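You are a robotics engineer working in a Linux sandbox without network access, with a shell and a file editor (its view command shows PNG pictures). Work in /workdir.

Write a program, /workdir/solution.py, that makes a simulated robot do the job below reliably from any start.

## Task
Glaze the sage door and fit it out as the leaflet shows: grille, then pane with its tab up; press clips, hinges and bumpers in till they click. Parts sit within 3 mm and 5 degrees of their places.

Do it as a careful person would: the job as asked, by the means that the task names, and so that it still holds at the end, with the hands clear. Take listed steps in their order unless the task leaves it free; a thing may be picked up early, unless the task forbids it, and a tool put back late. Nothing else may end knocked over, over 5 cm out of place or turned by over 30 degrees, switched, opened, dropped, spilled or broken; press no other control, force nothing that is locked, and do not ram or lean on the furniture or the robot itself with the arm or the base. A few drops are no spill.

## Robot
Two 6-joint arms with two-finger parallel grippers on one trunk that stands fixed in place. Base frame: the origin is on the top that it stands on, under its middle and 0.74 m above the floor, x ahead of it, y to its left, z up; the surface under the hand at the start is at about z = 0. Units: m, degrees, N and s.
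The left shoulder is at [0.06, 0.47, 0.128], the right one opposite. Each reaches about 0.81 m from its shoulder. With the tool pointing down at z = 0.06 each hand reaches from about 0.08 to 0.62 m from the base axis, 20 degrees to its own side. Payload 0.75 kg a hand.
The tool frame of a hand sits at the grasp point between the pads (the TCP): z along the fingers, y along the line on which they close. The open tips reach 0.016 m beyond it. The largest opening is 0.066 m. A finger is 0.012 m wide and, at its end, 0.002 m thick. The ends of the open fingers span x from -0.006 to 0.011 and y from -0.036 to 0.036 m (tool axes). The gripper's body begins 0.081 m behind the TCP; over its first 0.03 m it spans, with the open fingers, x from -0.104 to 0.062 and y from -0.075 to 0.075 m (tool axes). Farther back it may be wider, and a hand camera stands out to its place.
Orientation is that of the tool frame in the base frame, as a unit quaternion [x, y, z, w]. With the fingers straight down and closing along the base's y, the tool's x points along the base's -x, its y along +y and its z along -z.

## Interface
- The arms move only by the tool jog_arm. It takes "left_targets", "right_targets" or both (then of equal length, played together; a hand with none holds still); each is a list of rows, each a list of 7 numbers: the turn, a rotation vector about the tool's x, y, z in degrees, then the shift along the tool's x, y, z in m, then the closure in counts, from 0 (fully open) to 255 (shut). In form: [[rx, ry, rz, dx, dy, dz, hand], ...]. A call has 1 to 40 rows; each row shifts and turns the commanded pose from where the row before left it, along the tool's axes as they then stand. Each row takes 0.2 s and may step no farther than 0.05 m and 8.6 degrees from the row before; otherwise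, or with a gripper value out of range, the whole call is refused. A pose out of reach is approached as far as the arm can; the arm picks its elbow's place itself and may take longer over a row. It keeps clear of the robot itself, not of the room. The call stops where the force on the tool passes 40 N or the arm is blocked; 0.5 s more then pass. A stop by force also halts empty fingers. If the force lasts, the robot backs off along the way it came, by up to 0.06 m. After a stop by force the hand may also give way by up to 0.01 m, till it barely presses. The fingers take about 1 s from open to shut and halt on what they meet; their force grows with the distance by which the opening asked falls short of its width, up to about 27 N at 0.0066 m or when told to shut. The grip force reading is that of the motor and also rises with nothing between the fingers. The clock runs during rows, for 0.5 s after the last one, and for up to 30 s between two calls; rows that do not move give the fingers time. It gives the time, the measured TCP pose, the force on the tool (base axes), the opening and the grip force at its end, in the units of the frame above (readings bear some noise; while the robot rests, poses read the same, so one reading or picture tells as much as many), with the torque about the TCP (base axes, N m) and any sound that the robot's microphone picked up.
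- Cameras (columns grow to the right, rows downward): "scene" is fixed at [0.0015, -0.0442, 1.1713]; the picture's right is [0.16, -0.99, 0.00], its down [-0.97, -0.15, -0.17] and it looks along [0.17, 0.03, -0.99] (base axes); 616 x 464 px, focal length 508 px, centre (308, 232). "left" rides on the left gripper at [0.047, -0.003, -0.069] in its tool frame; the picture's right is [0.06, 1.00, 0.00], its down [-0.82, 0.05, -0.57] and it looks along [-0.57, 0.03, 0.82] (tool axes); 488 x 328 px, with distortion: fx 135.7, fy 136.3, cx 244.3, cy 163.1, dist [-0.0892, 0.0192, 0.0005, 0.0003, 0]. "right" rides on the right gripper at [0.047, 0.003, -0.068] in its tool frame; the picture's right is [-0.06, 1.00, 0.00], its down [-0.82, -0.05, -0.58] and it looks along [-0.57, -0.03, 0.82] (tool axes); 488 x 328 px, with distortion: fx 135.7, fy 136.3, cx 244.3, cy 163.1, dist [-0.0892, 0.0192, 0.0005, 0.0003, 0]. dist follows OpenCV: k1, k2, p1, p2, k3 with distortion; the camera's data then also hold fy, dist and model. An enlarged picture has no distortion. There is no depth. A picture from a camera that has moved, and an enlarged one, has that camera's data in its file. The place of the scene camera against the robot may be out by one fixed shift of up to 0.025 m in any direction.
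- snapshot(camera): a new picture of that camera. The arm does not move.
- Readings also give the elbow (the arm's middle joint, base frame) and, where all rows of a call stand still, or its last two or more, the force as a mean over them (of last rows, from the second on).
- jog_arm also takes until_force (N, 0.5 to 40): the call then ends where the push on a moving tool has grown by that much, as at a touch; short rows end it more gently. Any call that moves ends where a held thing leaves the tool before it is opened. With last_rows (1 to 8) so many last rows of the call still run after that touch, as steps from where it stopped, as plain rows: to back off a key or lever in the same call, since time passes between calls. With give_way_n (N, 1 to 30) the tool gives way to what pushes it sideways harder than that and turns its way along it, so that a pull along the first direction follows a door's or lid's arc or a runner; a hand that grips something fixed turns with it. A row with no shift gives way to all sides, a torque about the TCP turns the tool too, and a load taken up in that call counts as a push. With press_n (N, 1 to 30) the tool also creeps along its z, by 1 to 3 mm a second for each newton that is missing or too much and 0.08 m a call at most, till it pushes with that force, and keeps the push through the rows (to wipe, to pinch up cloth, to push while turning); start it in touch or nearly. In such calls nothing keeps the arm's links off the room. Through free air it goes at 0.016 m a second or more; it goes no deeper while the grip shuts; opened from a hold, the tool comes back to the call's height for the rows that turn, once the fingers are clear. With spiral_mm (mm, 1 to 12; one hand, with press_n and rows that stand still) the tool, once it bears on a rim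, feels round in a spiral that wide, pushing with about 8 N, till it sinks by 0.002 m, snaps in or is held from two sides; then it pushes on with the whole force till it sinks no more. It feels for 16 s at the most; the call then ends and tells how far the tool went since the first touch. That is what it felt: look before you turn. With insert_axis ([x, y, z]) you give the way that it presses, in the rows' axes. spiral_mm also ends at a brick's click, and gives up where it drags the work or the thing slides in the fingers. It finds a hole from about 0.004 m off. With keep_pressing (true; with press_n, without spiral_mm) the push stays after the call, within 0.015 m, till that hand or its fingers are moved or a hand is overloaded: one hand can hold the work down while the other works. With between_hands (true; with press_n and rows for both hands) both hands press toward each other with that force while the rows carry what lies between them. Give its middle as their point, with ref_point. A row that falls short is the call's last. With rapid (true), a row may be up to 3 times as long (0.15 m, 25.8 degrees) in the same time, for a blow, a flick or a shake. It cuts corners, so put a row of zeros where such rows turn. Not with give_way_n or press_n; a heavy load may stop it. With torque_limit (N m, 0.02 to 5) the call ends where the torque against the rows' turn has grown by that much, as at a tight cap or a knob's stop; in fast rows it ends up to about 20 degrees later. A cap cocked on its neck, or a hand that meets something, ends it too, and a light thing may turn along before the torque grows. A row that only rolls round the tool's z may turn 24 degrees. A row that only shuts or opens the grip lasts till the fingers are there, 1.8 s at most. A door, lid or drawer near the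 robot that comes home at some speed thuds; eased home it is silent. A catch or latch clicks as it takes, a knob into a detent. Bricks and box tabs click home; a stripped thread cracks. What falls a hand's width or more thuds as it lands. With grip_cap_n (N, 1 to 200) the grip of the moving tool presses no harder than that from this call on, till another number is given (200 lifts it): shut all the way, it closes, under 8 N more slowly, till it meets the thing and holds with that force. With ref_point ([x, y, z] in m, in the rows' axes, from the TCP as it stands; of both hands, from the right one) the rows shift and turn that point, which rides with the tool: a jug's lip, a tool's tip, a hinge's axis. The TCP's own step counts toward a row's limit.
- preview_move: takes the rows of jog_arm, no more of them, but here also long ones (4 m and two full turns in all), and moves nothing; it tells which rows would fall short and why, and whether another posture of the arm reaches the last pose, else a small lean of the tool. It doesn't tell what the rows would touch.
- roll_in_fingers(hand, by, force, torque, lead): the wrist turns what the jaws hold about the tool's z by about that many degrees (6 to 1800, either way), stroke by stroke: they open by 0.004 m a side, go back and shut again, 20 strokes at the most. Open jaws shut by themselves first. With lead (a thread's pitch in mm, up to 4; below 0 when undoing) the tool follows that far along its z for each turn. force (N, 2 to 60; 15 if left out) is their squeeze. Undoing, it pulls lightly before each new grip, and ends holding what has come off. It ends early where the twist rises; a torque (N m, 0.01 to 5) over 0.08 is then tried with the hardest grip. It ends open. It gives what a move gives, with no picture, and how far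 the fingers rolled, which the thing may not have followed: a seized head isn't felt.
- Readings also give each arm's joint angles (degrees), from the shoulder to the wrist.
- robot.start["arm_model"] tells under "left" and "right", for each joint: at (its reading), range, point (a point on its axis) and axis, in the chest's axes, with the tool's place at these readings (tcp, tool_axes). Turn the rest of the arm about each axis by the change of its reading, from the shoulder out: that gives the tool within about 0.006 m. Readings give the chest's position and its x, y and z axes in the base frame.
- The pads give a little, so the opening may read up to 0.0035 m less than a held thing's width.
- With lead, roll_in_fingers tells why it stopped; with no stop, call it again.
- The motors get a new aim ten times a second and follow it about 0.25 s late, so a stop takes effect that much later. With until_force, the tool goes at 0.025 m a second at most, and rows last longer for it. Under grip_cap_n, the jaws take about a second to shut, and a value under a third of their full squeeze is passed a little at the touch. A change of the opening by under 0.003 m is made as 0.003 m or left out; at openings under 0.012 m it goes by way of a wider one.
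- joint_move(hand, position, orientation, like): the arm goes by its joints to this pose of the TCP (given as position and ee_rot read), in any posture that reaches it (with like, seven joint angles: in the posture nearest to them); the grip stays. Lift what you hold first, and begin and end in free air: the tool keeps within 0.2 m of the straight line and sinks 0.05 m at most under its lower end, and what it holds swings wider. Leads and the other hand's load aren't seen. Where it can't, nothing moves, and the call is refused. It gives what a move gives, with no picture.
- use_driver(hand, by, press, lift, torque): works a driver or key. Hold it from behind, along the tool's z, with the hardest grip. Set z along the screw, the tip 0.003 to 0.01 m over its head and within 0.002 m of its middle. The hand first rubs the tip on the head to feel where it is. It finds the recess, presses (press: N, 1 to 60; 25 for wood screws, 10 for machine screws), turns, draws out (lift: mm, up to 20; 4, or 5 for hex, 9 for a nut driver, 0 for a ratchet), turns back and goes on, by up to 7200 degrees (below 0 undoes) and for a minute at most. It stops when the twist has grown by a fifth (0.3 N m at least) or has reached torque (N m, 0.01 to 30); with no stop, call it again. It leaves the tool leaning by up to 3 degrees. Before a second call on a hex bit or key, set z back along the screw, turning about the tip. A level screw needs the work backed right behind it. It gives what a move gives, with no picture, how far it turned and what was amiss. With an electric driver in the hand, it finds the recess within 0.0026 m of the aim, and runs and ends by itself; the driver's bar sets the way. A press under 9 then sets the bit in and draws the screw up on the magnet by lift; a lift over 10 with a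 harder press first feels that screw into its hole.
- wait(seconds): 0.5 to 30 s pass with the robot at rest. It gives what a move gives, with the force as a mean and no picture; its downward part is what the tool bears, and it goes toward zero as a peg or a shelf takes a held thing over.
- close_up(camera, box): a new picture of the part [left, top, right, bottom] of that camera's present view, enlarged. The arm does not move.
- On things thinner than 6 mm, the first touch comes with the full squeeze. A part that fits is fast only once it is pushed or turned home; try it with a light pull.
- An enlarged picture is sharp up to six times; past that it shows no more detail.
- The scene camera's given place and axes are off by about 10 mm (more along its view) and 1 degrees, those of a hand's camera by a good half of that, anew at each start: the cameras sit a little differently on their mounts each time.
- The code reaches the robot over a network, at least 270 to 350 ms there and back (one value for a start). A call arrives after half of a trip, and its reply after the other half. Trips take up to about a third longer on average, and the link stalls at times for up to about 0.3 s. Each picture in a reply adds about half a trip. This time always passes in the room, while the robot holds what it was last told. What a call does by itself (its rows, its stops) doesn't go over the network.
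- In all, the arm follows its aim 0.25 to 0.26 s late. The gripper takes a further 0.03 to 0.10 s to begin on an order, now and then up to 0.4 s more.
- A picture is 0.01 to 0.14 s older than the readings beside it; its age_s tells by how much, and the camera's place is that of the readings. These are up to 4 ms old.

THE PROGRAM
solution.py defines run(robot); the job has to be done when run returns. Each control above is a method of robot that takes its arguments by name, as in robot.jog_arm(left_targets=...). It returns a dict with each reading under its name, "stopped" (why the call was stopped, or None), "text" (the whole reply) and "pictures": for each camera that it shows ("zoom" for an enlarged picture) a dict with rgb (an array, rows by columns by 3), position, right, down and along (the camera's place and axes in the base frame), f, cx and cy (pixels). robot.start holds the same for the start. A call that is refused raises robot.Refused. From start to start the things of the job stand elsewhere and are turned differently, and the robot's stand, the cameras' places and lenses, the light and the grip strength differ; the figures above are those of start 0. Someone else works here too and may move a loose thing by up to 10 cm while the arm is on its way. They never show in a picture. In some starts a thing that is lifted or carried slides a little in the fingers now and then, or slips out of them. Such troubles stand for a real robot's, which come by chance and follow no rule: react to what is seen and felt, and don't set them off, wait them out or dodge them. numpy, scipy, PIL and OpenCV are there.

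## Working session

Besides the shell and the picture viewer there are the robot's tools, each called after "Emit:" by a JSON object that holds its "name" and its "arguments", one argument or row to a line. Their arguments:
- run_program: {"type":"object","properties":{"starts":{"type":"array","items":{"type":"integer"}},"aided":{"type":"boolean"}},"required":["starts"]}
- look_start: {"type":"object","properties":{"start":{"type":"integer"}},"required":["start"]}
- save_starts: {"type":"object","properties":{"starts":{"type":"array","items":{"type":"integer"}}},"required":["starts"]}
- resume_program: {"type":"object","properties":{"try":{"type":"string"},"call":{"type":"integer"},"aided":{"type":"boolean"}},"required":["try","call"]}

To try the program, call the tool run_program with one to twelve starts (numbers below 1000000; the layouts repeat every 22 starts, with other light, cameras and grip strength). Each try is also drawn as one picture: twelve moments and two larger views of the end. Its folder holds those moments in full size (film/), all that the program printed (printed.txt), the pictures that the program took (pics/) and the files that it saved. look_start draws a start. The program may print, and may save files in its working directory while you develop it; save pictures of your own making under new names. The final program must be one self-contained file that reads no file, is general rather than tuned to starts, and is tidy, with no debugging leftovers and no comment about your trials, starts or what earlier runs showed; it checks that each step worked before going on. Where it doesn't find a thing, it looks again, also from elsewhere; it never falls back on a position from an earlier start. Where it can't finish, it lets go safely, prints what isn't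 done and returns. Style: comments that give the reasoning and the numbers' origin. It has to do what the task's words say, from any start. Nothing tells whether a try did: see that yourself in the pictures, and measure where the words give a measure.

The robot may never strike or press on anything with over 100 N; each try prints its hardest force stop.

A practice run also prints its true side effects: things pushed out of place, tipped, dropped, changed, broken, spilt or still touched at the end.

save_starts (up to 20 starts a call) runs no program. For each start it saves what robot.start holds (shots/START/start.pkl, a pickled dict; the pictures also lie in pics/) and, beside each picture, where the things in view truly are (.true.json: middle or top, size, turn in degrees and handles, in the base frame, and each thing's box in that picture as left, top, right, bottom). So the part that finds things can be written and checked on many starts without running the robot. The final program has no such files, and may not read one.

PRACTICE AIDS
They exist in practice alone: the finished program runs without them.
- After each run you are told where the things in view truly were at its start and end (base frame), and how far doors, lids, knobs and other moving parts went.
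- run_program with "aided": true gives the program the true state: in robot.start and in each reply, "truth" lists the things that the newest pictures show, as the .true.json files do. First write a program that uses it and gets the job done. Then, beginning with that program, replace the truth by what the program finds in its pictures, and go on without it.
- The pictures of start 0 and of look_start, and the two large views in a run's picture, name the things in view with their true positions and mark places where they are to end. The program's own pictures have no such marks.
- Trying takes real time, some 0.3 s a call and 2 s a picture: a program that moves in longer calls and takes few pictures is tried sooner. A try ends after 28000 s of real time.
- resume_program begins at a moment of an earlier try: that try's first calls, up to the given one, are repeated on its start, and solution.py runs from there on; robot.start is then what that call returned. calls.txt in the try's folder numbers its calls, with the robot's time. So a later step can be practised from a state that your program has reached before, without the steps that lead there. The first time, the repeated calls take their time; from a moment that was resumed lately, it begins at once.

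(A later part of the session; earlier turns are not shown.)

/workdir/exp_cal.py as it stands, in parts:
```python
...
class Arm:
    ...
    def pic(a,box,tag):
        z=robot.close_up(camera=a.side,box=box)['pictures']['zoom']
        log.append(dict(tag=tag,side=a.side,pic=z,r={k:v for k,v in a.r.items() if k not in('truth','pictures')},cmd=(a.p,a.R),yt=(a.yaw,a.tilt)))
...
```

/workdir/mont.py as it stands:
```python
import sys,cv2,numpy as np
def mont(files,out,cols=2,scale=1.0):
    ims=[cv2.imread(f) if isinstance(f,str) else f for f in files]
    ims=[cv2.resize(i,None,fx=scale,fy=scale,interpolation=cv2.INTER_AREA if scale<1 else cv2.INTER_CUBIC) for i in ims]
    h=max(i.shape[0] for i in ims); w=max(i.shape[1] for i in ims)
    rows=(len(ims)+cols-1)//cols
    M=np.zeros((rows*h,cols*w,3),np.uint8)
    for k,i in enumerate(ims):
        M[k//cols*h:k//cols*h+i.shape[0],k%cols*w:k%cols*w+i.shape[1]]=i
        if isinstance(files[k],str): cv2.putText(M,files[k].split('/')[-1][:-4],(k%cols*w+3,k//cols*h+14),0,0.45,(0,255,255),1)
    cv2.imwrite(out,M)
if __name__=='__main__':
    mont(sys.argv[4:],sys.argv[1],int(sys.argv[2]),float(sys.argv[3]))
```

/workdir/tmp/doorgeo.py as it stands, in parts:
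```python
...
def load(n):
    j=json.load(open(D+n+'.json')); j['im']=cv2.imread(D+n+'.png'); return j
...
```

View /workdir/tmp/a.png

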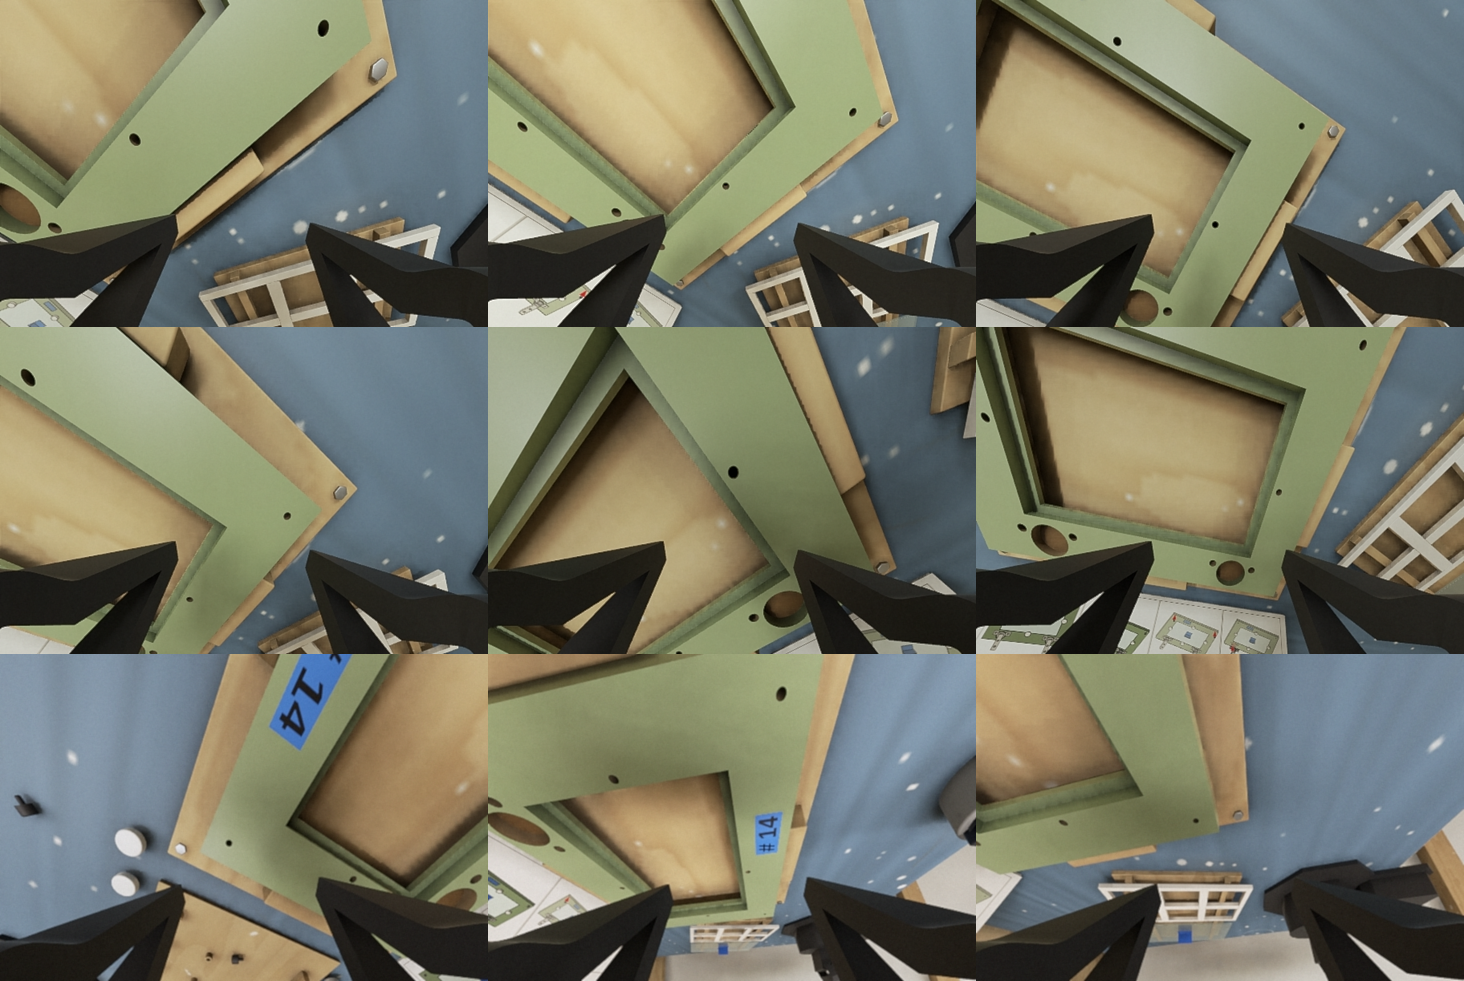

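```bash
cd /workdir; cat > tmp/vis0.py <<'E'
import numpy as np, cv2
from scipy.spatial.transform import Rotation as Ro
def pose(R=np.eye(3),p=(0,0,0)):
    T=np.eye(4); T[:3,:3]=R; T[:3,3]=p; return T
def inv(T): return pose(T[:3,:3].T,-T[:3,:3].T@T[:3,3])
def apply(T,P): return np.asarray(P)@T[:3,:3].T+T[:3,3]
def step(x): return pose(cv2.Rodrigues(np.asarray(x[3:],float))[0],x[:3])
def log(T): return np.r_[T[:3,3],cv2.Rodrigues(T[:3,:3])[0].ravel()]
class View:
    def __init__(s,pic):
        s.rgb=pic['rgb'].astype(np.float32); s.f=pic['f']; s.c=np.array([pic['cx'],pic['cy']])-.5
        u,_,v=np.linalg.svd(np.array([pic['right'],pic['down'],pic['along']]).T)
        s.T=pose(u@v,pic['position'])
    def px(s,Q): return Q[...,:2]/Q[...,2:]*s.f+s.c
def line(a,b,d=.004,m=.002):
    a,b=np.array(a,float),np.array(b,float); L=np.linalg.norm(b-a); t=(b-a)/L
    s=np.linspace(m,L-m,max(2,int(L/d))); return a+s[:,None]*t,np.tile(t,(len(s),1))
def ring(c,r,n):
    a=np.arange(n)*2*np.pi/n; return np.array(c)+r*np.c_[np.cos(a),np.sin(a),0*a],np.c_[-np.sin(a),np.cos(a),0*a]
def rect(hx,hy,z,c=(0,0),d=.004):
    C=[(c[0]+a*hx,c[1]+b*hy,z) for a,b in((1,-1),(1,1),(-1,1),(-1,-1))]
    return [line(C[i],C[(i+1)%4],d) for i in range(4)]
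NORM=np.array([[1,0,0],[0,1,0],[-1,0,0],[0,-1,0.]])
def door_outline(eye):
    out=[]
    for k,n in enumerate(NORM):
        h=(.12,.165)[k%2]
        out.append(rect(.12,.165,-.02 if eye@n>h else 0)[k])
        h=(.0648,.1098)[k%2]
        if eye@n<h: P,T=rect(.0648,.1098,-.02)[k]
        elif (eye@n-h-.008)/eye[2]>.008/.012: P,T=rect(.0728,.1178,0)[k]
        else: P,T=rect(.0648,.1098,-.012)[k]
        out.append((P,-T))
    return np.vstack([o[0] for o in out]),np.vstack([o[1] for o in out])
HOLES=[((.0795,0),.0029),((-.0795,0),.0029),((0,.1245),.0029),((0,-.1245),.0029),((-.103,.148),.0025),((-.103,-.148),.0025)]+[((.088,y),.0042) for y in(.124,.076,-.076,-.124)]+[((.0975,y),.0177) for y in(.1,-.1)]
def door_top(eye):
    out=rect(.12,.165,0)+rect(.0728,.1178,0)+rect(.011,.025,0,(-.1,-.055))+[ring((*c,0),r,12 if r<.01 else 24) for c,r in HOLES]
    return np.vstack([o[0] for o in out]),np.vstack([o[1] for o in out])
def fit(v,img,model,T,sig,reaches,signed=False,mask=None,thr=4):
    T0=T.copy()
    for L in reaches:
        P,Tg=model(inv(T)[:3,3]); Q=apply(T,P); ok=Q[:,2]>.02; P,Tg,Q=P[ok],Tg[ok],Q[ok]
        uv=v.px(Q); t=v.px(apply(T,P+1e-4*Tg))-uv; t/=np.linalg.norm(t,axis=1,keepdims=True); n=np.c_[-t[:,1],t[:,0]]
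        h,w=img.shape[:2]; ok=(uv[:,0]>2)&(uv[:,0]<w-3)&(uv[:,1]>2)&(uv[:,1]<h-3); idx=np.nonzero(ok)[0]
        P,uv,n,t=P[ok],uv[ok],n[ok],t[ok]
        if len(P)<10: return T,None,None
        s=np.arange(-L-1,L+1.01,.5); G=(uv[:,None]+s[None,:,None]*n[:,None]).astype(np.float32)
        pr=cv2.remap(img,G[...,0],G[...,1],cv2.INTER_LINEAR,borderMode=cv2.BORDER_REPLICATE)
        g=pr[:,2:]-pr[:,:-2]; g=g if signed else np.linalg.norm(g,axis=2); s=s[1:-1]
        if mask is not None: g=g*(cv2.remap(mask,G[:,1:-1,0],G[:,1:-1,1],cv2.INTER_NEAREST)==0)
        a,b,c=g[:,:-2],g[:,1:-1],g[:,2:]; pk=(b>a)&(b>=c)&(b>thr)&(a!=0)&(c!=0)
        S=s[1:-1]+.25*(a-c)/np.minimum(a-2*b+c,-1e-6); St=np.where(pk,np.minimum(b,8*thr),0)
        for it in range(4):
            Q=apply(T,P); cur=((v.px(Q)-uv)*n).sum(1)
            sc=St*np.exp(-.5*((S-cur[:,None])/(.6*L))**2*pk); k=sc.argmax(1); i=np.arange(len(k)); has=sc[i,k]>0
            r=np.where(has,S[i,k]-cur,0)
            dq=np.c_[n,-(n*Q[:,:2]).sum(1)/Q[:,2]]*(v.f/Q[:,2:]); do=dq@T[:3,:3]
            J=np.c_[do,np.cross(P,do)]
            c0=max(.3,L/4); wt=has/(1+(r/c0)**2)/max(.3,L/3)**2/4
            H=J.T@(J*wt[:,None]); W=np.diag(1/np.array(sig)**2)
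            T=T@step(np.linalg.solve(H+W,J.T@(wt*r)-W@log(inv(T0)@T)))
    return T,H,(uv+n*(cur+r)[:,None],r,has,idx,do)
E
cat > tmp/calfit.py <<'E'
import sys,pickle; sys.path[:0]=['.','tmp']
from vis0 import *
from mont import mont
np.set_printoptions(precision=2,suppress=True,linewidth=200)
for run in ('007_start9','007_start12','007_start14'):
    D=pickle.load(open(f'runs/{run}/log.pkl','rb')); W=pose(p=(*D['door'][:2],.05)); out=[]; ims=[]
    for l in D['log']:
        if l['tag']=='finger': continue
        v=View(l['pic']); im=cv2.GaussianBlur(v.rgb,(0,0),.6); r,g,b=cv2.split(im)
        green=np.clip(np.minimum((g-r)/(g+r+10)+.03,(g-b)/(g+b+10)-.02)*20,0,1)*100
        dark=cv2.dilate(cv2.morphologyEx((im.max(2)<55).astype(np.uint8),cv2.MORPH_OPEN,np.ones((11,11))),np.ones((9,9)))
        T=inv(v.T)@W; sig=[.02]*3+[.06]*3
        T,H,_=fit(v,cv2.GaussianBlur(green,(0,0),1),door_outline,T,sig,[40,30,20,12,8,5],True,dark,10)
        T,H,d=fit(v,im,door_top,T,sig,[4,3,2,1.5,1],False,dark)
        C=W@inv(T); e=log(inv(v.T)@C)
        good=d[2]&(abs(d[1])<.5)
        out.append(dict(l,pic=None,read=v.T,C=C,H=H,T=T,good=good.sum(),n=len(good),res=d[1:]))
        o=l['pic']['rgb'][:,:,::-1].copy()
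        for p,k in zip(d[0],good): cv2.circle(o,tuple(np.round(p).astype(int)),1,(0,0,255) if k else (255,0,0),-1)
        ims.append(o)
        if run=='007_start9' and l['side']=='left': print(l['tag'],(C[:3,3]-v.T[:3,3])*1000,np.degrees(v.T[:3,:3]@e[3:]),good.sum(),len(good),'%.2f'%d[1][good].std(),np.sqrt(np.diag(np.linalg.inv(H)))[:3]*1000,np.array(l['r']['left_joint angles']))
    pickle.dump(dict(out=out,model=D['model'],door=D['door']),open(f'tmp/{run}.pkl','wb'))
    print(run,[round(o['good']/o['n'],1) for o in out])
    if run=='007_start9': mont(ims[::10][:6],'tmp/a.png',3,1)
E
python3 tmp/calfit.py | sed 's/np.float64//g' | cut -c1-700
```

```text
door [-11.85  -7.56 -12.16] [-0.88  1.45 -0.09] 24 173 0.21 [0.3  0.17 1.4 ] [ 43.6   2.8   0.  110.5   0.   67.9  94.8]
door [  1.56  -7.5  -15.38] [-1.17  4.42 -0.59] 61 196 0.20 [0.15 0.24 0.79] [ 50.5   4.1   0.  103.3   0.   73.3  38.4]
door [-35.38   8.37 -21.91] [-0.44  0.15 -1.39] 15 154 0.17 [2.21 3.92 9.79] [ 64.1   0.2   0.  105.9  -0.1  75.2  17. ]
door [-15.81 -24.23 -29.26] [-0.81  4.34 -1.12] 68 307 0.27 [0.42 0.1  0.42] [34.1 13.2  0.  84.5 -0.2 83.1 20.2]
door [-3.   -8.35 -7.99] [ 1.55  0.61 -1.07] 45 291 0.19 [0.24 0.33 0.44] [47.7 12.   0.  89.3 -0.1 80.3 94.3]
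small [-13.35  -6.66 -10.82] [ 1.61 -1.56 -1.02] 46 293 0.19 [0.2  0.34 0.47] [47.4 12.   0.  88.9 -0.1 80.6 93.9]
small [-12.8   -8.23  -6.91] [ 1.62 -1.22 -1.03] 45 295 0.18 [0.27 0.32 0.36] [48.2 11.4  0.  90.1 -0.1 80.4 94.6]
small [-12.44  -7.29  -7.09] [ 1.42 -0.94 -1.1 ] 50 289 0.22 [0.26 0.27 0.38] [47.3 11.3  0.  90.2 -0.1 80.4 93.8]
small [-12.8   -5.81  -7.68] [ 1.43 -1.01 -1.19] 59 300 0.21 [0.21 0.32 0.39] [48.2 11.7  0.  88.8 -0.1 80.6 94.6]
small [-14.57 -16.04   4.52] [ 2.55  0.53 -0.1 ] 48 307 0.19 [0.23 0.37 0.48] [47.9 11.7  0.  90.3 -0.1 79.  94.4]
door [ -4.79 -11.42 -24.72] [-0.53 -0.11 -0.74] 27 185 0.26 [0.98 3.19 3.86] [ 68.3  12.7   0.   90.7   0.   77.7 -21.7]
door [ -1.03 -11.31 -12.53] [ 1.79 -0.11 -0.52] 65 252 0.20 [1.49 1.63 1.16] [ 56.8  26.7   0.   70.3 -19.9  84.6  92.4]
door [-15.09   0.14  -1.28] [-0.06 -0.63  0.19] 136 504 0.25 [0.13 0.26 0.22] [ 54.8  10.4   0.   86.1   7.6  67.5 -23.5]
door [-17.38  -1.01  -7.47] [-0.02 -0.12  1.08] 41 275 0.27 [0.22 0.29 0.29] [35.7 20.5  0.  84.  21.7 89.1 60.7]
door [ -6.89 -22.79 -26.73] [2.77 1.92 1.25] 52 463 0.23 [0.19 0.16 0.14] [ 75.2  31.8   0.   72.1 -35.5  73.1  87.5]
small [ -6.29 -22.34 -25.69] [3.2  2.33 1.02] 47 452 0.28 [0.17 0.17 0.15] [ 74.6  32.4   0.   71.1 -35.5  73.   87. ]
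small [ -5.6  -21.31 -26.37] [2.93 1.95 1.43] 51 466 0.30 [0.19 0.16 0.13] [ 75.7  32.5   0.   71.2 -35.5  73.1  87.9]
small [ -5.31 -18.93 -18.92] [1.92 3.66 0.18] 48 461 0.27 [0.24 0.17 0.2 ] [ 75.   32.4   0.   72.7 -35.6  72.6  87.9]
small [ -5.82 -21.21 -28.94] [3.17 1.58 1.  ] 50 449 0.24 [0.14 0.15 0.13] [ 75.2  33.1   0.   69.8 -35.6  73.6  87.3]
small [ -8.27 -21.38 -21.85] [2.7  2.3  1.02] 47 461 0.23 [0.21 0.15 0.15] [ 75.2  33.1   0.   72.2 -35.8  71.9  88.4]
door [-14.06  22.15 -18.46] [-4.46  1.19  2.86] 32 194 0.23 [0.57 0.34 1.52] [ 47.6  27.4   0.   69.7  -7.8 107.6 -18.9]
door [ -6.72 -34.23  -3.11] [ 1.96 -1.1  -0.17] 67 348 0.21 [0.81 0.2  1.8 ] [ 40.   -1.3   0.  112.7  -7.6  51.3  20.9]
door [12.13 -9.96 -3.1 ] [ 0.38  0.13 -0.84] 23 258 0.23 [0.51 0.94 1.57] [ 57.1   4.3   0.  106.8  -0.2  69.3  90. ]
door [-10.89  -6.13   5.35] [ 1.55  1.27 -0.98] 70 326 0.20 [0.23 0.37 0.36] [49.5 20.5  0.  80.  -0.2 80.5 88. ]
door [-15.51  14.35  -4.36] [ 1.28  0.34 -1.03] 99 434 0.20 [0.17 0.16 0.12] [ 53.6  26.9   0.   64.2   5.2  71.1 -15.9]
small [-17.43  -8.08  -5.39] [ 1.07  0.14 -1.19] 130 375 0.17 [0.18 0.24 0.16] [ 53.1  27.6   0.   62.9   5.3  71.5 -16.5]
small [-17.6    0.04  -3.72] [ 0.59 -0.51 -1.46] 104 398 0.23 [0.18 0.22 0.15] [ 54.   27.6   0.   65.    5.2  70.6 -15.7]
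small [-17.21  -2.78  -2.37] [ 1.73  0.13 -0.6 ] 98 414 0.18 [0.19 0.32 0.15] [ 53.1  27.2   0.   65.5   5.3  70.6 -16.6]
small [-16.16  -4.96  -4.66] [ 1.49  0.31 -0.91] 119 378 0.20 [0.18 0.3  0.15] [ 53.8  27.7   0.   62.8   5.2  71.4 -15.8]
small [-18.47   2.08  -2.81] [ 1.11 -0.51 -1.14] 112 399 0.20 [0.16 0.18 0.13] [ 53.6  27.7   0.   65.4   5.2  69.5 -16.2]
door [  3.66 -16.71  29.55] [ 0.31  0.14 -1.44] 76 240 0.16 [0.27 0.56 0.81] [ 47.   33.8   0.   63.3  25.8  59.8 -49.8]
door [-11.77  -7.09  -9.58] [-0.67  0.77 -0.43] 36 196 0.20 [0.59 0.23 0.66] [47.5 22.3  0.  85.1 -0.2 74.6  7.1]
door [-9.79 -7.4  -7.89] [-0.32  1.39  0.92] 20 280 0.29 [0.12 0.41 0.51] [55.7 13.9  0.  90.5 -0.2 77.3 49.1]
door [ -4.83 -18.88  16.06] [-0.98  2.63 -3.2 ] 134 285 0.20 [0.4  0.37 0.34] [ 60.6  15.1   0.   88.  -15.5  45.4  27.2]
door [-4.58 -3.42 -5.57] [-0.66  3.9   1.55] 25 255 0.23 [0.37 0.21 3.38] [41.5  1.2  0.  99.6 -0.3 80.5 67.8]
small [  1.55 -11.65 -26.67] [-1.35  3.5  -1.03] 58 245 0.19 [ 1.11  0.1  10.63] [41.   1.2  0.  99.6 -0.3 80.6 67.5]
small [  3.57 -12.07 -23.66] [-1.21  3.62 -0.97] 59 250 0.23 [ 1.2   0.11 13.12] [ 41.8   0.2   0.  100.7  -0.3  80.7  68.4]
small [  4.92 -13.03 -27.34] [-1.34  3.63 -1.06] 61 241 0.19 [0.26 0.1  1.76] [ 40.9   0.2   0.  100.8  -0.3  80.6  67.5]
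small [-25.43  -7.86 -20.54] [-1.83 -0.39  2.02] 29 267 0.23 [0.24 0.17 8.12] [ 42.    0.5   0.  100.   -0.3  80.6  68.5]
small [-18.34 -12.18 -19.66] [-1.11  0.58  1.93] 27 257 0.24 [ 0.31  0.17 16.94] [ 41.6   0.5   0.  101.3  -0.3  79.   68.1]
door [-28.13 -11.14  -3.56] [ 1.43 -1.63 -1.12] 84 509 0.21 [0.12 0.24 0.22] [50.3 24.   0.  64.3 -0.3 92.7 60.6]
door [ -2.18 -16.69  43.75] [-1.05  3.89  0.4 ] 52 414 0.24 [0.34 0.54 0.68] [ 66.1   5.4   0.  103.6   5.2  53.4 -15.1]
007_start9 [(0.1), (0.3), (0.1), (0.2), (0.2), (0.2), (0.2), (0.2), (0.2), (0.2), (0.1), (0.3), (0.3), (0.1), (0.1), (0.1), (0.1), (0.1), (0.1), (0.1), (0.2), (0.2), (0.1), (0.2), (0.2), (0.3), (0.3), (0.2), (0.3), (0.3), (0.3), (0.2), (0.1), (0.5), (0.1), (0.2), (0.2), (0.3), (0.1), (0.1), (0.2), (0.1), (0.2), (0.2), (0.1), (0.2), (0.1), (0.0), (0.0), (0.1), (0.0), (0.2), (0.2), (0.2), (0.2), (0.2), (0.2), (0.2), (0.2), (0.2), (0.2), (0.2), (0.3), (0.1), (0.2), (0.2), (0.1), (0.1), (0.1), (0.1), (0.1), (0.1), (0.1), (0.2), (0.1), (0.2), (0.2), (0.2), (0.1), (0.2), (0.2), (0.2), (0.1), (0.2)]
007_start12 [(0.1), (0.2), (0.2), (0.1), (0.2), (0.2), (0.2), (0.3), (0.2), (0.2), (0.3), (0.2), (0.1), (0.2), (0.2), (0.2), (0.2), (0.2), (0.2), (0.2), (0.1), (0.1), (0.4), (0.2), (0.2), (0.1), (0.2), (0.1), (0.1), (0.2), (0.1), (0.2), (0.2), (0.1), (0.3), (0.1), (0.4), (0.3), (0.4), (0.4), (0.1), (0.1), (0.1), (0.1), (0.1), (0.2), (0.2), (0.2), (0.2), (0.2), (0.2), (0.2), (0.1), (0.2), (0.2), (0.2), (0.2), (0.3), (0.2), (0.3), (0.2), (0.2), (0.3), (0.1), (0.2), (0.1), (0.2), (0.2), (0.1), (0.3), (0.2), (0.1), (0.1), (0.1), (0.4), (0.2), (0.2), (0.2), (0.2), (0.2), (0.2), (0.1), (0.1), (0.1)]
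007_start14 [(0.1), (0.2), (0.1), (0.0), (0.1), (0.1), (0.1), (0.1), (0.1), (0.1), (0.2), (0.2), (0.2), (0.2), (0.1), (0.1), (0.1), (0.1), (0.1), (0.1), (0.2), (0.1), (0.1), (0.1), (0.2), (0.1), (0.1), (0.1), (0.2), (0.2), (0.1), (0.2), (0.2), (0.1), (0.1), (0.1), (0.1), (0.1), (0.1), (0.1), (0.1), (0.2), (0.1), (0.4), (0.1), (0.3), (0.1), (0.0), (0.1), (0.1), (0.1), (0.1), (0.2), (0.2), (0.3), (0.1), (0.3), (0.3), (0.4), (0.2), (0.2), (0.4), (0.1), (0.1), (0.2), (0.1), (0.1), (0.1), (0.1), (0.1), (0.1), (0.1), (0.1), (0.1), (0.1), (0.2), (0.1), (0.1), (0.1), (0.1), (0.2), (0.1), (0.2), (0.2)]
```

```bash
cd /workdir; sed -i 's/n=np.c_\[-t\[:,1\],t\[:,0\]\]/n=np.c_[t[:,1],-t[:,0]]/' tmp/vis0.py; sed -i "s/print(run,\[round(o\['good'\]\/o\['n'\],1) for o in out\])/print(run,''.join(str(int(o['good']\/o['n']*9.99)) for o in out))/; s/if run=='007_start9' and l\['side'\]=='left'/if run=='007_start9' and l['side']=='left' and len(out)<23/" tmp/calfit.py; python3 tmp/calfit.py | cut -c1-700
```

```text
door [2.74 5.75 8.78] [ 0.5   1.25 -1.22] 124 171 0.18 [0.16 0.05 1.34] [ 43.6   2.8   0.  110.5   0.   67.9  94.8]
door [ 6.05  4.07 10.57] [ 0.97  1.16 -1.2 ] 266 303 0.19 [0.07 0.06 0.13] [ 50.5   4.1   0.  103.3   0.   73.3  38.4]
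door [10.24  2.25 13.11] [ 1.29  2.09 -1.05] 142 303 0.17 [0.18 0.17 0.64] [ 64.1   0.2   0.  105.9  -0.1  75.2  17. ]
door [-3.75 -3.21  6.46] [ 2.53 -1.33 -0.72] 115 256 0.19 [0.31 0.16 1.29] [34.1 13.2  0.  84.5 -0.2 83.1 20.2]
door [2.48 4.44 9.17] [ 1.16  0.96 -1.15] 228 289 0.18 [0.12 0.08 0.21] [47.7 12.   0.  89.3 -0.1 80.3 94.3]
small [2.55 4.44 9.14] [ 1.13  0.98 -1.16] 233 291 0.18 [0.12 0.08 0.2 ] [47.4 12.   0.  88.9 -0.1 80.6 93.9]
small [2.88 4.28 9.38] [ 1.16  1.02 -1.16] 220 289 0.19 [0.12 0.08 0.21] [48.2 11.4  0.  90.1 -0.1 80.4 94.6]
small [2.9  4.74 9.11] [ 1.06  1.03 -1.16] 222 284 0.18 [0.12 0.08 0.22] [47.3 11.3  0.  90.2 -0.1 80.4 93.8]
small [2.74 4.6  9.24] [ 1.17  0.97 -1.13] 239 297 0.19 [0.12 0.08 0.21] [48.2 11.7  0.  88.8 -0.1 80.6 94.6]
small [2.65 4.42 8.99] [ 1.17  0.97 -1.15] 227 289 0.19 [0.12 0.08 0.21] [47.9 11.7  0.  90.3 -0.1 79.  94.4]
door [ 5.98  1.92 10.75] [ 1.04  0.83 -1.2 ] 234 308 0.21 [0.06 0.08 0.14] [ 68.3  12.7   0.   90.7   0.   77.7 -21.7]
door [0.76 3.73 9.29] [ 1.34  0.79 -0.66] 253 256 0.16 [0.16 0.15 0.24] [ 56.8  26.7   0.   70.3 -19.9  84.6  92.4]
door [5.26 5.   9.33] [ 0.9   0.67 -1.34] 425 530 0.21 [0.08 0.08 0.09] [ 54.8  10.4   0.   86.1   7.6  67.5 -23.5]
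door [5.76 6.51 8.14] [ 0.09  0.77 -1.63] 227 324 0.20 [0.1  0.07 0.15] [35.7 20.5  0.  84.  21.7 89.1 60.7]
door [1.12 5.15 9.57] [ 1.51  0.21 -0.18] 265 455 0.17 [0.05 0.08 0.06] [ 75.2  31.8   0.   72.1 -35.5  73.1  87.5]
small [1.18 5.03 9.5 ] [ 1.51  0.25 -0.19] 249 426 0.18 [0.05 0.09 0.07] [ 74.6  32.4   0.   71.1 -35.5  73.   87. ]
small [1.22 5.21 9.54] [ 1.49  0.19 -0.19] 275 454 0.16 [0.05 0.08 0.06] [ 75.7  32.5   0.   71.2 -35.5  73.1  87.9]
small [1.19 4.73 9.39] [ 1.51  0.22 -0.17] 255 450 0.17 [0.05 0.08 0.06] [ 75.   32.4   0.   72.7 -35.6  72.6  87.9]
small [0.97 5.15 9.52] [ 1.52  0.22 -0.17] 269 445 0.17 [0.05 0.08 0.06] [ 75.2  33.1   0.   69.8 -35.6  73.6  87.3]
small [1.2  4.8  9.54] [ 1.5   0.19 -0.18] 244 447 0.18 [0.05 0.08 0.06] [ 75.2  33.1   0.   72.2 -35.8  71.9  88.4]
door [4.27 0.64 8.58] [-0.07  0.61 -0.93] 139 242 0.24 [0.26 0.08 0.52] [ 47.6  27.4   0.   69.7  -7.8 107.6 -18.9]
door [-13.02  21.18  29.1 ] [ 0.49  1.87 -1.62] 62 378 0.14 [1.98 2.27 6.51] [ 40.   -1.3   0.  112.7  -7.6  51.3  20.9]
007_start9 784477778779865565655168898888877676666686755644444485869999899555655665666789898839
007_start12 795899999976517766767888887887757877777766635845446487799999897665554544676966666676
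007_start14 373899889924538987877463668455477444444474854644434487979999999555565555656799999949
```

View /workdir/tmp/a.png

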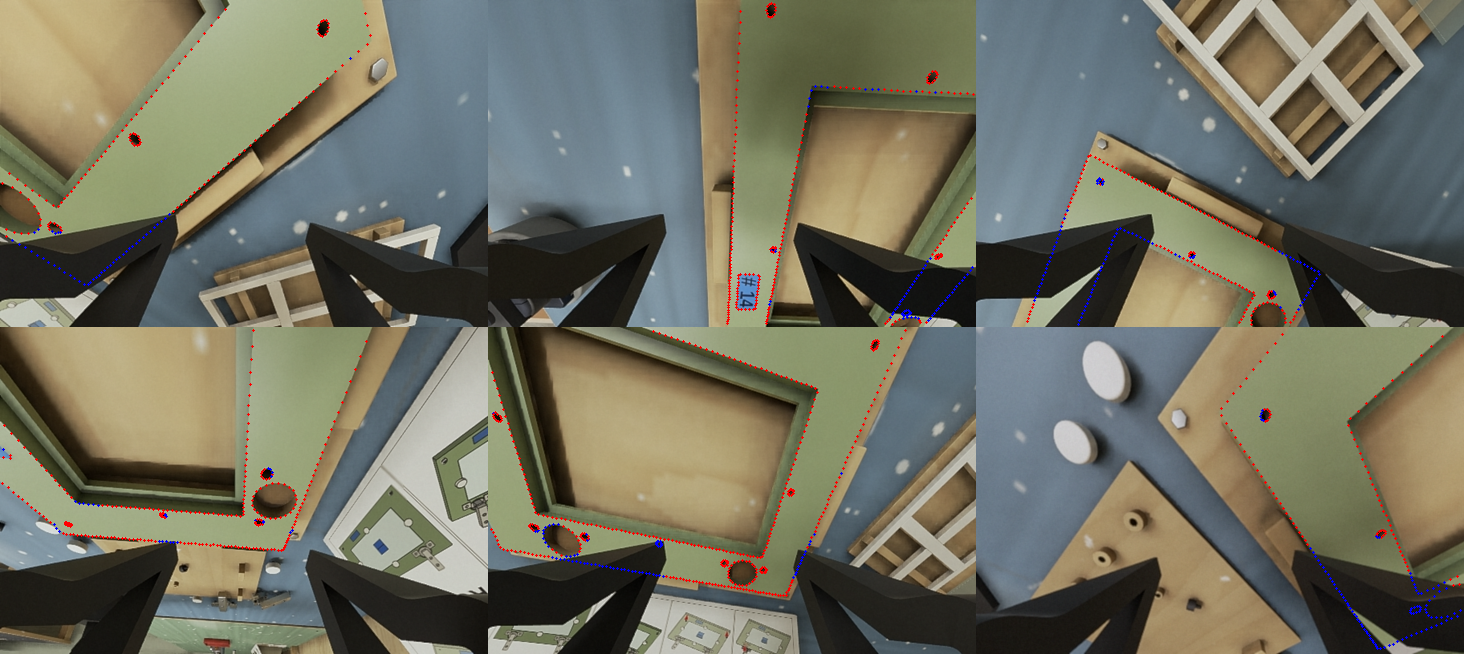

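```bash
cd /workdir; cat > tmp/errmodel.py <<'E'
import sys,pickle; sys.path[:0]=['.','tmp']
from vis0 import *
from scipy.optimize import least_squares
np.set_printoptions(precision=2,suppress=True,linewidth=200)
J6=[0,1,3,4,5,6]
def chain(m,q):
    T=pose(p=(0,0,.128)); ax=[];pt=[]
    for k,i in enumerate(J6):
        a=np.array(m['axis'][i]); a/=np.linalg.norm(a); o=np.array(m['point'][i])
        ax.append(T[:3,:3]@a); pt.append(apply(T,o))
        R=cv2.Rodrigues(a*np.radians(q[i]-m['at'][i]))[0]; T=T@pose(R,o-R@o)
    return np.array(ax),np.array(pt),T@pose(np.array(m['tool_axes']).T,m['tcp'])
def design(m,r,side,camT,opts):
    ax,pt,Tt=chain(m,r[side+'_joint angles']); c=camT[:3,3]; cols=[]; sig=[]; names=[]
    def add(col,s,n): cols.append(col); sig.append(s); names.append(n)
    tw=[np.r_[np.cross(a,c-o),a] for a,o in zip(ax,pt)]
    for k in range(6): add(tw[k],.03,f'off{k}')
    com=[(1,(pt[1]+pt[2])/2,.8),(2,(pt[2]+pt[3])/2,.35),(3,(pt[3]+pt[4])/2,.4),(4,pt[5],.15),(5,Tt[:3,3]-.1*Tt[:3,2],.6)]
    tau=[sum(ax[k]@np.cross(p-pt[k],[0,0,-9.8*mm]) for j,p,mm in com if j>=k) for k in range(6)]
    if 'sag' in opts:
        for k in (1,2,3,4): add(tw[k]*tau[k],.01 if k<3 else .03,f'sag{k}')
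    if 'sign' in opts:
        for k in (2,3,4): add(tw[k]*np.tanh(tau[k]/.05),.01,f'bl{k}')
    q=np.radians(np.array(r[side+'_joint angles'])[J6])
    if 'gain' in opts:
        for k in range(6): add(tw[k]*(q[k]-[.9,.2,1.6,0,1.3,.5][k]),.01,f'gain{k}')
    Rt=Tt[:3,:3]
    for k in range(3): add(np.r_[Rt[:,k],0,0,0],.006,f'ct{k}')
    for k in range(3): add(np.r_[0,0,0,Rt[:,k]],.01,f'cr{k}')
    if 'base' in opts:
        for k in range(3): add(np.r_[np.eye(3)[k],0,0,0],.003,f'bt{k}')
        for k in range(2): add(np.r_[np.cross(np.eye(3)[k],c-pt[1]),np.eye(3)[k]],.005,f'br{k}')
    if 'len' in opts:
        add(np.r_[pt[2]-pt[1],0,0,0],.01,'l1'); add(np.r_[pt[4]-pt[2],0,0,0],.01,'l2')
    return np.array(cols).T,np.array(sig),names,np.linalg.norm(Tt[:3,3]-r[side+'_position'])
def solve(D,side,opts,show=False):
    O=[o for o in D['out'] if o['side']==side and o['good']>120 and o['good']/o['n']>.45]
    A=[];y=[];Wt=[]
    for o in O:
        a,sig,names,fk=design(D['model'][side],o['r'],side,o['read'],opts); A.append(a)
        y.append(np.r_[o['C'][:3,3]-o['read'][:3,3],cv2.Rodrigues(o['C'][:3,:3]@o['read'][:3,:3].T)[0].ravel()])
        c=o['C'][:3,3]-[*D['door'][:2],.05]; M=np.eye(6); M[:3,3:]=-np.cross(np.eye(3),c).T*-1
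        M[:3,3:]=np.array([np.cross(e,c) for e in np.eye(3)]).T
        S=M@np.linalg.inv(o['H'])@M.T*4+np.diag([.0003]*3+[.0015]*3)**2
        Wt.append(np.linalg.cholesky(np.linalg.inv(S)).T)
    w=np.ones(len(O))
    for it in range(10):
        AA=np.vstack([k*W@a for k,W,a in zip(w,Wt,A)]+[np.diag(1/sig)]); yy=np.r_[np.concatenate([k*W@b for k,W,b in zip(w,Wt,y)]),0*sig]
        x=np.linalg.lstsq(AA,yy,rcond=None)[0]; ch=np.array([np.linalg.norm(W@(b-a@x)) for W,a,b in zip(Wt,A,y)]); w=1/np.sqrt(1+(ch/4)**2)
    res=np.array([b-a@x for a,b in zip(A,y)])
    print(side,opts,len(O),'chi med %.1f'%np.median(ch),'mm',np.median(abs(res[:,:3]),0)*1000,'deg',np.degrees(np.median(abs(res[:,3:]),0)),'fk %.4f'%fk)
    if show: print('   ',' '.join(f"{n}={(v*1000 if n[:2] in('ct','bt') else np.degrees(v)):.2f}" for n,v in zip(names,x)))
    return x
if __name__=='__main__':
  for run in ('007_start9','007_start12','007_start14'):
    D=pickle.load(open(f'tmp/{run}.pkl','rb'))
    for side in ('left','right'):
        for opts in ('','sag','sag base','sag base sign gain len'): solve(D,side,opts,opts in('sag',) or 'len' in opts)
E
python3 tmp/errmodel.py
```

```text
left  40 chi med 2.4 mm [0.66 0.96 0.31] deg [0.25 0.21 0.05] fk 0.0004
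left sag 40 chi med 1.8 mm [0.39 0.77 0.29] deg [0.22 0.13 0.04] fk 0.0004
    off0=-0.44 off1=0.85 off2=-1.02 off3=0.01 off4=1.49 off5=-1.40 sag1=-0.08 sag2=0.12 sag3=-0.05 sag4=0.03 ct0=-2.53 ct1=1.31 ct2=-8.69 cr0=0.17 cr1=0.03 cr2=0.17
left sag base 40 chi med 0.8 mm [0.26 0.34 0.12] deg [0.08 0.06 0.03] fk 0.0004
left sag base sign gain len 40 chi med 0.7 mm [0.26 0.29 0.13] deg [0.05 0.07 0.02] fk 0.0004
    off0=0.09 off1=0.39 off2=-0.22 off3=-0.06 off4=1.40 off5=-0.98 sag1=-0.08 sag2=-0.02 sag3=-0.20 sag4=0.53 bl2=-0.02 bl3=0.02 bl4=-0.09 gain0=-0.10 gain1=0.23 gain2=0.04 gain3=0.02 gain4=0.02 gain5=0.02 ct0=-1.56 ct1=1.03 ct2=-8.53 cr0=-0.00 cr1=-0.11 cr2=0.10 bt0=4.95 bt1=0.83 bt2=0.85 br0=0.12 br1=0.40 l1=0.02 l2=-0.18
right  35 chi med 0.9 mm [0.36 0.2  0.16] deg [0.06 0.1  0.03] fk 0.0006
right sag 35 chi med 0.9 mm [0.35 0.2  0.12] deg [0.06 0.09 0.02] fk 0.0006
    off0=-0.19 off1=-0.19 off2=0.37 off3=0.38 off4=-0.29 off5=2.23 sag1=0.01 sag2=-0.07 sag3=0.10 sag4=0.04 ct0=0.43 ct1=-2.80 ct2=-3.94 cr0=-0.32 cr1=0.23 cr2=0.29
right sag base 35 chi med 0.7 mm [0.29 0.16 0.13] deg [0.05 0.08 0.01] fk 0.0006
right sag base sign gain len 35 chi med 0.7 mm [0.3  0.18 0.12] deg [0.06 0.08 0.02] fk 0.0006
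    off0=-0.08 off1=-0.32 off2=0.11 off3=0.32 off4=-0.24 off5=2.34 sag1=0.01 sag2=-0.02 sag3=-0.38 sag4=-0.18 bl2=0.01 bl3=-0.02 bl4=-0.01 gain0=0.01 gain1=0.07 gain2=0.11 gain3=-0.15 gain4=0.05 gain5=0.00 ct0=0.37 ct1=-2.71 ct2=-5.29 cr0=-0.27 cr1=0.24 cr2=0.29 bt0=1.19 bt1=0.21 bt2=-0.77 br0=-0.07 br1=0.21 l1=-0.17 l2=-0.11
left  40 chi med 2.3 mm [0.81 0.55 0.38] deg [0.1  0.17 0.06] fk 0.0002
left sag 40 chi med 2.1 mm [0.51 0.55 0.4 ] deg [0.19 0.1  0.03] fk 0.0002
    off0=-0.15 off1=0.95 off2=-0.35 off3=-1.00 off4=1.84 off5=-0.86 sag1=-0.05 sag2=-0.12 sag3=-0.66 sag4=-0.22 ct0=0.55 ct1=1.62 ct2=-5.38 cr0=0.18 cr1=0.98 cr2=0.10
left sag base 40 chi med 0.9 mm [0.3  0.34 0.22] deg [0.1  0.07 0.03] fk 0.0002
left sag base sign gain len 40 chi med 0.9 mm [0.28 0.36 0.22] deg [0.09 0.07 0.03] fk 0.0002
    off0=0.36 off1=0.14 off2=-0.31 off3=-0.90 off4=1.87 off5=-0.46 sag1=-0.07 sag2=0.08 sag3=-0.17 sag4=-0.19 bl2=-0.03 bl3=-0.05 bl4=-0.04 gain0=-0.11 gain1=0.24 gain2=-0.14 gain3=-0.04 gain4=-0.05 gain5=0.03 ct0=1.44 ct1=1.81 ct2=-4.18 cr0=0.20 cr1=0.78 cr2=0.02 bt0=5.63 bt1=0.19 bt2=-1.34 br0=0.07 br1=0.26 l1=0.13 l2=0.13
right  33 chi med 2.0 mm [0.53 0.38 0.27] deg [0.12 0.09 0.06] fk 0.0006
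right sag 33 chi med 1.9 mm [0.53 0.35 0.2 ] deg [0.08 0.09 0.04] fk 0.0006
    off0=-1.45 off1=0.04 off2=-0.36 off3=3.32 off4=1.07 off5=0.97 sag1=-0.02 sag2=0.18 sag3=0.01 sag4=-0.52 ct0=-3.09 ct1=-0.44 ct2=8.78 cr0=-0.61 cr1=0.27 cr2=0.19
right sag base 33 chi med 0.8 mm [0.17 0.21 0.16] deg [0.06 0.06 0.02] fk 0.0006
right sag base sign gain len 33 chi med 0.8 mm [0.2  0.21 0.16] deg [0.05 0.05 0.03] fk 0.0006
    off0=-1.11 off1=-0.04 off2=0.10 off3=3.63 off4=1.14 off5=1.27 sag1=-0.00 sag2=0.00 sag3=-0.19 sag4=-0.50 bl2=0.01 bl3=0.00 bl4=0.01 gain0=-0.01 gain1=-0.01 gain2=0.02 gain3=0.07 gain4=-0.04 gain5=0.02 ct0=-3.05 ct1=0.25 ct2=8.48 cr0=-0.48 cr1=0.32 cr2=0.14 bt0=4.04 bt1=-1.62 bt2=-0.30 br0=-0.07 br1=-0.18 l1=-0.16 l2=-0.08
left  27 chi med 4.6 mm [1.93 1.22 0.26] deg [0.19 0.32 0.08] fk 0.0006
left sag 27 chi med 4.7 mm [1.54 0.85 0.49] deg [0.19 0.42 0.07] fk 0.0006
    off0=2.90 off1=-1.28 off2=1.28 off3=-5.03 off4=-3.10 off5=2.89 sag1=0.11 sag2=-0.24 sag3=-0.06 sag4=0.79 ct0=3.79 ct1=-6.95 ct2=4.59 cr0=-0.38 cr1=-0.07 cr2=-0.26
left sag base 27 chi med 1.2 mm [0.24 0.34 0.26] deg [0.1  0.07 0.02] fk 0.0006
left sag base sign gain len 27 chi med 1.1 mm [0.29 0.27 0.2 ] deg [0.08 0.06 0.03] fk 0.0006
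    off0=1.76 off1=0.74 off2=0.14 off3=-5.06 off4=-2.80 off5=1.92 sag1=-0.08 sag2=-0.22 sag3=0.12 sag4=0.35 bl2=0.02 bl3=0.03 bl4=0.13 gain0=0.02 gain1=0.37 gain2=-0.05 gain3=0.01 gain4=0.09 gain5=-0.04 ct0=2.31 ct1=-5.23 ct2=2.42 cr0=0.27 cr1=-0.05 cr2=-0.18 bt0=-9.74 bt1=-4.09 bt2=-0.42 br0=0.20 br1=-0.01 l1=-0.01 l2=-0.16
right  36 chi med 2.8 mm [0.41 0.54 0.58] deg [0.16 0.2  0.08] fk 0.0006
right sag 36 chi med 2.5 mm [0.52 0.46 0.55] deg [0.07 0.21 0.07] fk 0.0006
    off0=-0.38 off1=-1.10 off2=1.20 off3=1.22 off4=-0.14 off5=-2.76 sag1=0.06 sag2=-0.27 sag3=0.66 sag4=0.42 ct0=-9.42 ct1=-0.11 ct2=7.64 cr0=0.35 cr1=-0.68 cr2=-0.33
right sag base 36 chi med 1.0 mm [0.37 0.24 0.25] deg [0.08 0.1  0.02] fk 0.0006
right sag base sign gain len 36 chi med 0.9 mm [0.38 0.24 0.17] deg [0.08 0.1  0.02] fk 0.0006
    off0=-0.28 off1=-0.66 off2=-0.07 off3=0.78 off4=-0.05 off5=-2.68 sag1=-0.04 sag2=-0.00 sag3=0.15 sag4=-0.19 bl2=-0.01 bl3=-0.05 bl4=-0.02 gain0=0.12 gain1=0.20 gain2=-0.02 gain3=0.04 gain4=-0.03 gain5=0.01 ct0=-9.56 ct1=0.14 ct2=5.33 cr0=0.50 cr1=-0.57 cr2=-0.30 bt0=-0.22 bt1=0.11 bt2=-2.72 br0=0.10 br1=0.77 l1=-0.01 l2=-0.21
```

```bash
cd /workdir
cat > tmp/lag.py <<'E'
import sys,pickle; sys.path[:0]=['.','tmp']
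from errmodel import *
for run in ('007_start9','007_start12','007_start14'):
  D=pickle.load(open(f'tmp/{run}.pkl','rb'))
  for side in ('left','right'):
    O=[o for o in D['out'] if o['side']==side]; L=[];S=[];F=[];prev=None
    for o in O:
        r=o['r']; q=np.array(r[side+'_joint angles']); ax,pt,T=chain(D['model'][side],q); c=T[:3,3]
        J=np.array([np.r_[np.cross(a,c-p),a] for a,p in zip(ax,pt)]).T
        R=Ro.from_quat(r[side+'_ee_rot']).as_matrix()
        e=np.r_[o['cmd'][0]-r[side+'_position'],Ro.from_matrix(o['cmd'][1]@R.T).as_rotvec()]
        if prev is not None and o['tag']=='door':
            L.append(np.degrees(np.linalg.solve(J,e))); S.append(np.sign((q-prev)[J6])); F.append(J.T@np.r_[r[side+'_mean force'] if side+'_mean force' in r else r[side+'_ft_force'],r[side+'_moment']])
        prev=q
    L,S,F=map(np.array,(L,S,F))
    out=[]
    for k in range(6):
        A=np.c_[np.ones(len(L)),S[:,k]]; x=np.linalg.lstsq(A,L[:,k],rcond=None)[0]; y=np.linalg.lstsq(A,F[:,k],rcond=None)[0]
        out.append('%5.2f+-%.2f(%.2f) t%5.2f+-%.2f(%.2f)'%(*x,(L[:,k]-A@x).std(),*y,(F[:,k]-A@y).std()))
    print(side[0],' | '.join(out))
E
python3 tmp/lag.py
```

```text
l -0.07+-0.06(0.15) t-0.04+-0.03(0.18) | -0.57+-0.50(0.48) t 0.17+-0.05(0.35) | -0.24+-0.25(0.52) t 0.03+--0.90(0.99) |  0.14+-0.12(0.21) t 0.02+--0.06(0.08) | -0.60+-0.11(0.29) t 0.09+--0.09(0.87) |  0.11+-0.20(0.18) t-0.00+-0.00(0.03)
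r -0.06+-0.10(0.13) t-0.05+--0.06(0.22) | -0.56+-0.41(0.48) t 0.12+-0.13(0.33) |  0.01+-0.09(0.49) t 0.29+--0.62(1.05) | -0.16+-0.10(0.26) t 0.01+--0.02(0.07) | -0.55+-0.01(0.34) t 0.12+-0.43(0.74) |  0.21+-0.30(0.22) t-0.01+--0.00(0.03)
l -0.11+-0.03(0.14) t 0.02+--0.02(0.18) | -0.69+-0.42(0.32) t 0.16+-0.02(0.37) | -0.20+-0.20(0.43) t 0.11+--0.95(0.81) |  0.27+-0.19(0.22) t 0.01+--0.02(0.09) | -0.69+-0.18(0.27) t-0.01+-0.13(0.83) |  0.08+-0.16(0.22) t-0.01+--0.00(0.02)
r -0.02+-0.07(0.15) t 0.01+-0.02(0.15) | -0.70+-0.38(0.33) t 0.20+-0.23(0.13) |  0.26+-0.25(0.31) t-0.03+--1.17(0.54) |  0.11+-0.09(0.21) t-0.01+--0.00(0.08) | -0.64+-0.03(0.30) t 0.09+-0.44(0.78) |  0.12+-0.23(0.28) t-0.00+--0.00(0.02)
l  0.12+-0.04(0.12) t-0.01+-0.02(0.20) | -0.31+-0.46(0.45) t 0.14+-0.00(0.27) |  0.54+-0.20(0.30) t-0.13+--0.90(0.74) | -0.12+-0.07(0.25) t 0.02+--0.05(0.08) | -1.18+-0.04(0.24) t 0.02+--0.09(0.79) |  0.33+-0.19(0.25) t 0.00+-0.00(0.02)
r -0.06+-0.06(0.12) t-0.05+--0.03(0.20) | -0.62+-0.34(0.46) t 0.12+-0.10(0.26) |  0.18+-0.11(0.44) t 0.25+--0.57(0.95) | -0.04+-0.12(0.26) t 0.02+--0.02(0.08) | -0.70+-0.14(0.32) t 0.11+-0.38(0.70) |  0.14+-0.28(0.24) t 0.00+--0.00(0.03)
```

```bash
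cd /workdir; cat > solution.py <<'E'
import numpy as np, json, time, pickle, cv2
from scipy.spatial.transform import Rotation as Ro
DOWN=np.diag([-1.,1,-1])
def ori(yaw,tilt=0): return Ro.from_euler('z',yaw,degrees=True).as_matrix()@DOWN@Ro.from_euler('y',-tilt,degrees=True).as_matrix()
J6=[0,1,3,4,5,6]
def pose(R=np.eye(3),p=(0,0,0)):
    T=np.eye(4); T[:3,:3]=R; T[:3,3]=p; return T
def jac(m,q):
    T=pose(p=(0,0,.128)); ax=[];pt=[]
    for k,i in enumerate(J6):
        a=np.array(m['axis'][i]); a/=np.linalg.norm(a); o=np.array(m['point'][i])
        ax.append(T[:3,:3]@a); pt.append(T[:3,:3]@o+T[:3,3])
        R=cv2.Rodrigues(a*np.radians(q[i]-m['at'][i]))[0]; T=T@pose(R,o-R@o)
    c=T[:3,:3]@m['tcp']+T[:3,3]
    return np.array([np.r_[np.cross(a,c-p),a] for a,p in zip(ax,pt)]).T
def run(robot):
    log=[]; rng=np.random.default_rng(1); H=('left','right')
    S={h:[np.array(robot.start[h+'_position']),Ro.from_quat(robot.start[h+'_ee_rot']).as_matrix()] for h in H}
    def send(paths,tag):
        k={}
        for h in H:
            rows=[]
            for P,R in paths[h]:
                p0,R0=S[h]; rows.append([*Ro.from_matrix(R0.T@R).as_rotvec(degrees=True).tolist(),*(R0.T@(P-p0)).tolist(),0]); S[h]=[P,R]
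            k[h+'_targets']=rows
        r=robot.jog_arm(**k); log.append(dict(tag=tag,r=r,cmd={h:list(S[h]) for h in H})); return r
    def path(h,P,R,n):
        p0,R0=S[h]; w=Ro.from_matrix(R0.T@R).as_rotvec()
        return [(p0+(P-p0)*a,R0@Ro.from_rotvec(w*a).as_matrix()) for a in np.linspace(0,1,n+1)[1:]]
    for P,yaw,tilt in (([.33,.42,.13],0,0),([.36,.16,.11],-60,0),([.26,.15,.14],10,35)):
        T={'left':(np.array(P),ori(yaw,tilt)),'right':(np.array(P)*[1,-1,1],ori(-yaw,tilt))}
        r=send({h:path(h,*T[h],14) for h in H},'big')
        J={h:jac(robot.start['arm_model'][h],r[h+'_joint angles']) for h in H}
        def at(h,dq):
            d=J[h]@np.radians(dq); return T[h][0]+d[:3],Ro.from_rotvec(d[3:]).as_matrix()@T[h][1]
        for k in range(2): send({h:[T[h]]*2 for h in H},'rest')
        for a in (.15,.3,.5,.75,1,1.3,1,.75,.5,.25,0,-.25,-.5,-.75,-1,-1.3,-1,-.5,0):
            send({h:[at(h,a*np.ones(6))]*2 for h in H},'ramp %.2f'%a)
        for trial in range(4):
            d=rng.normal(size=6)*1.5
            send({h:[at(h,d)]*2 for h in H},'off')
            A=np.array([.4,1.,.8,.5,.5,.5]); rep=1+trial%2
            send({h:[at(h,A*a) for a in (1,-.85,.7,-.55,.4,-.25,.1,0) for _ in range(rep)] for h in H},'dither%d'%rep)
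    pickle.dump(dict(log=log,model=robot.start['arm_model']),open('log.pkl','wb'))
E
cat > tmp/lag2.py <<'E'
import sys,pickle,glob; sys.path[:0]=['.','tmp']
from errmodel import *
D=pickle.load(open(sys.argv[1]+'/log.pkl','rb'))
for o in D['log']:
    s=''
    for side in sys.argv[2:]:
        r=o['r']; q=np.array(r[side+'_joint angles']); ax,pt,T=chain(D['model'][side],q); c=T[:3,3]
        J=np.array([np.r_[np.cross(a,c-p),a] for a,p in zip(ax,pt)]).T
        R=Ro.from_quat(r[side+'_ee_rot']).as_matrix(); P,Rc=o['cmd'][side]
        e=np.r_[P-r[side+'_position'],Ro.from_matrix(Rc@R.T).as_rotvec()]
        s+=' '.join('%5.2f'%x for x in np.degrees(np.linalg.solve(J,e)))+' |'+' '.join('%4.1f'%x for x in e[:3]*1000)+' || '
    print('%-10s'%o['tag'],s)
E
```

```text
(no output)
```

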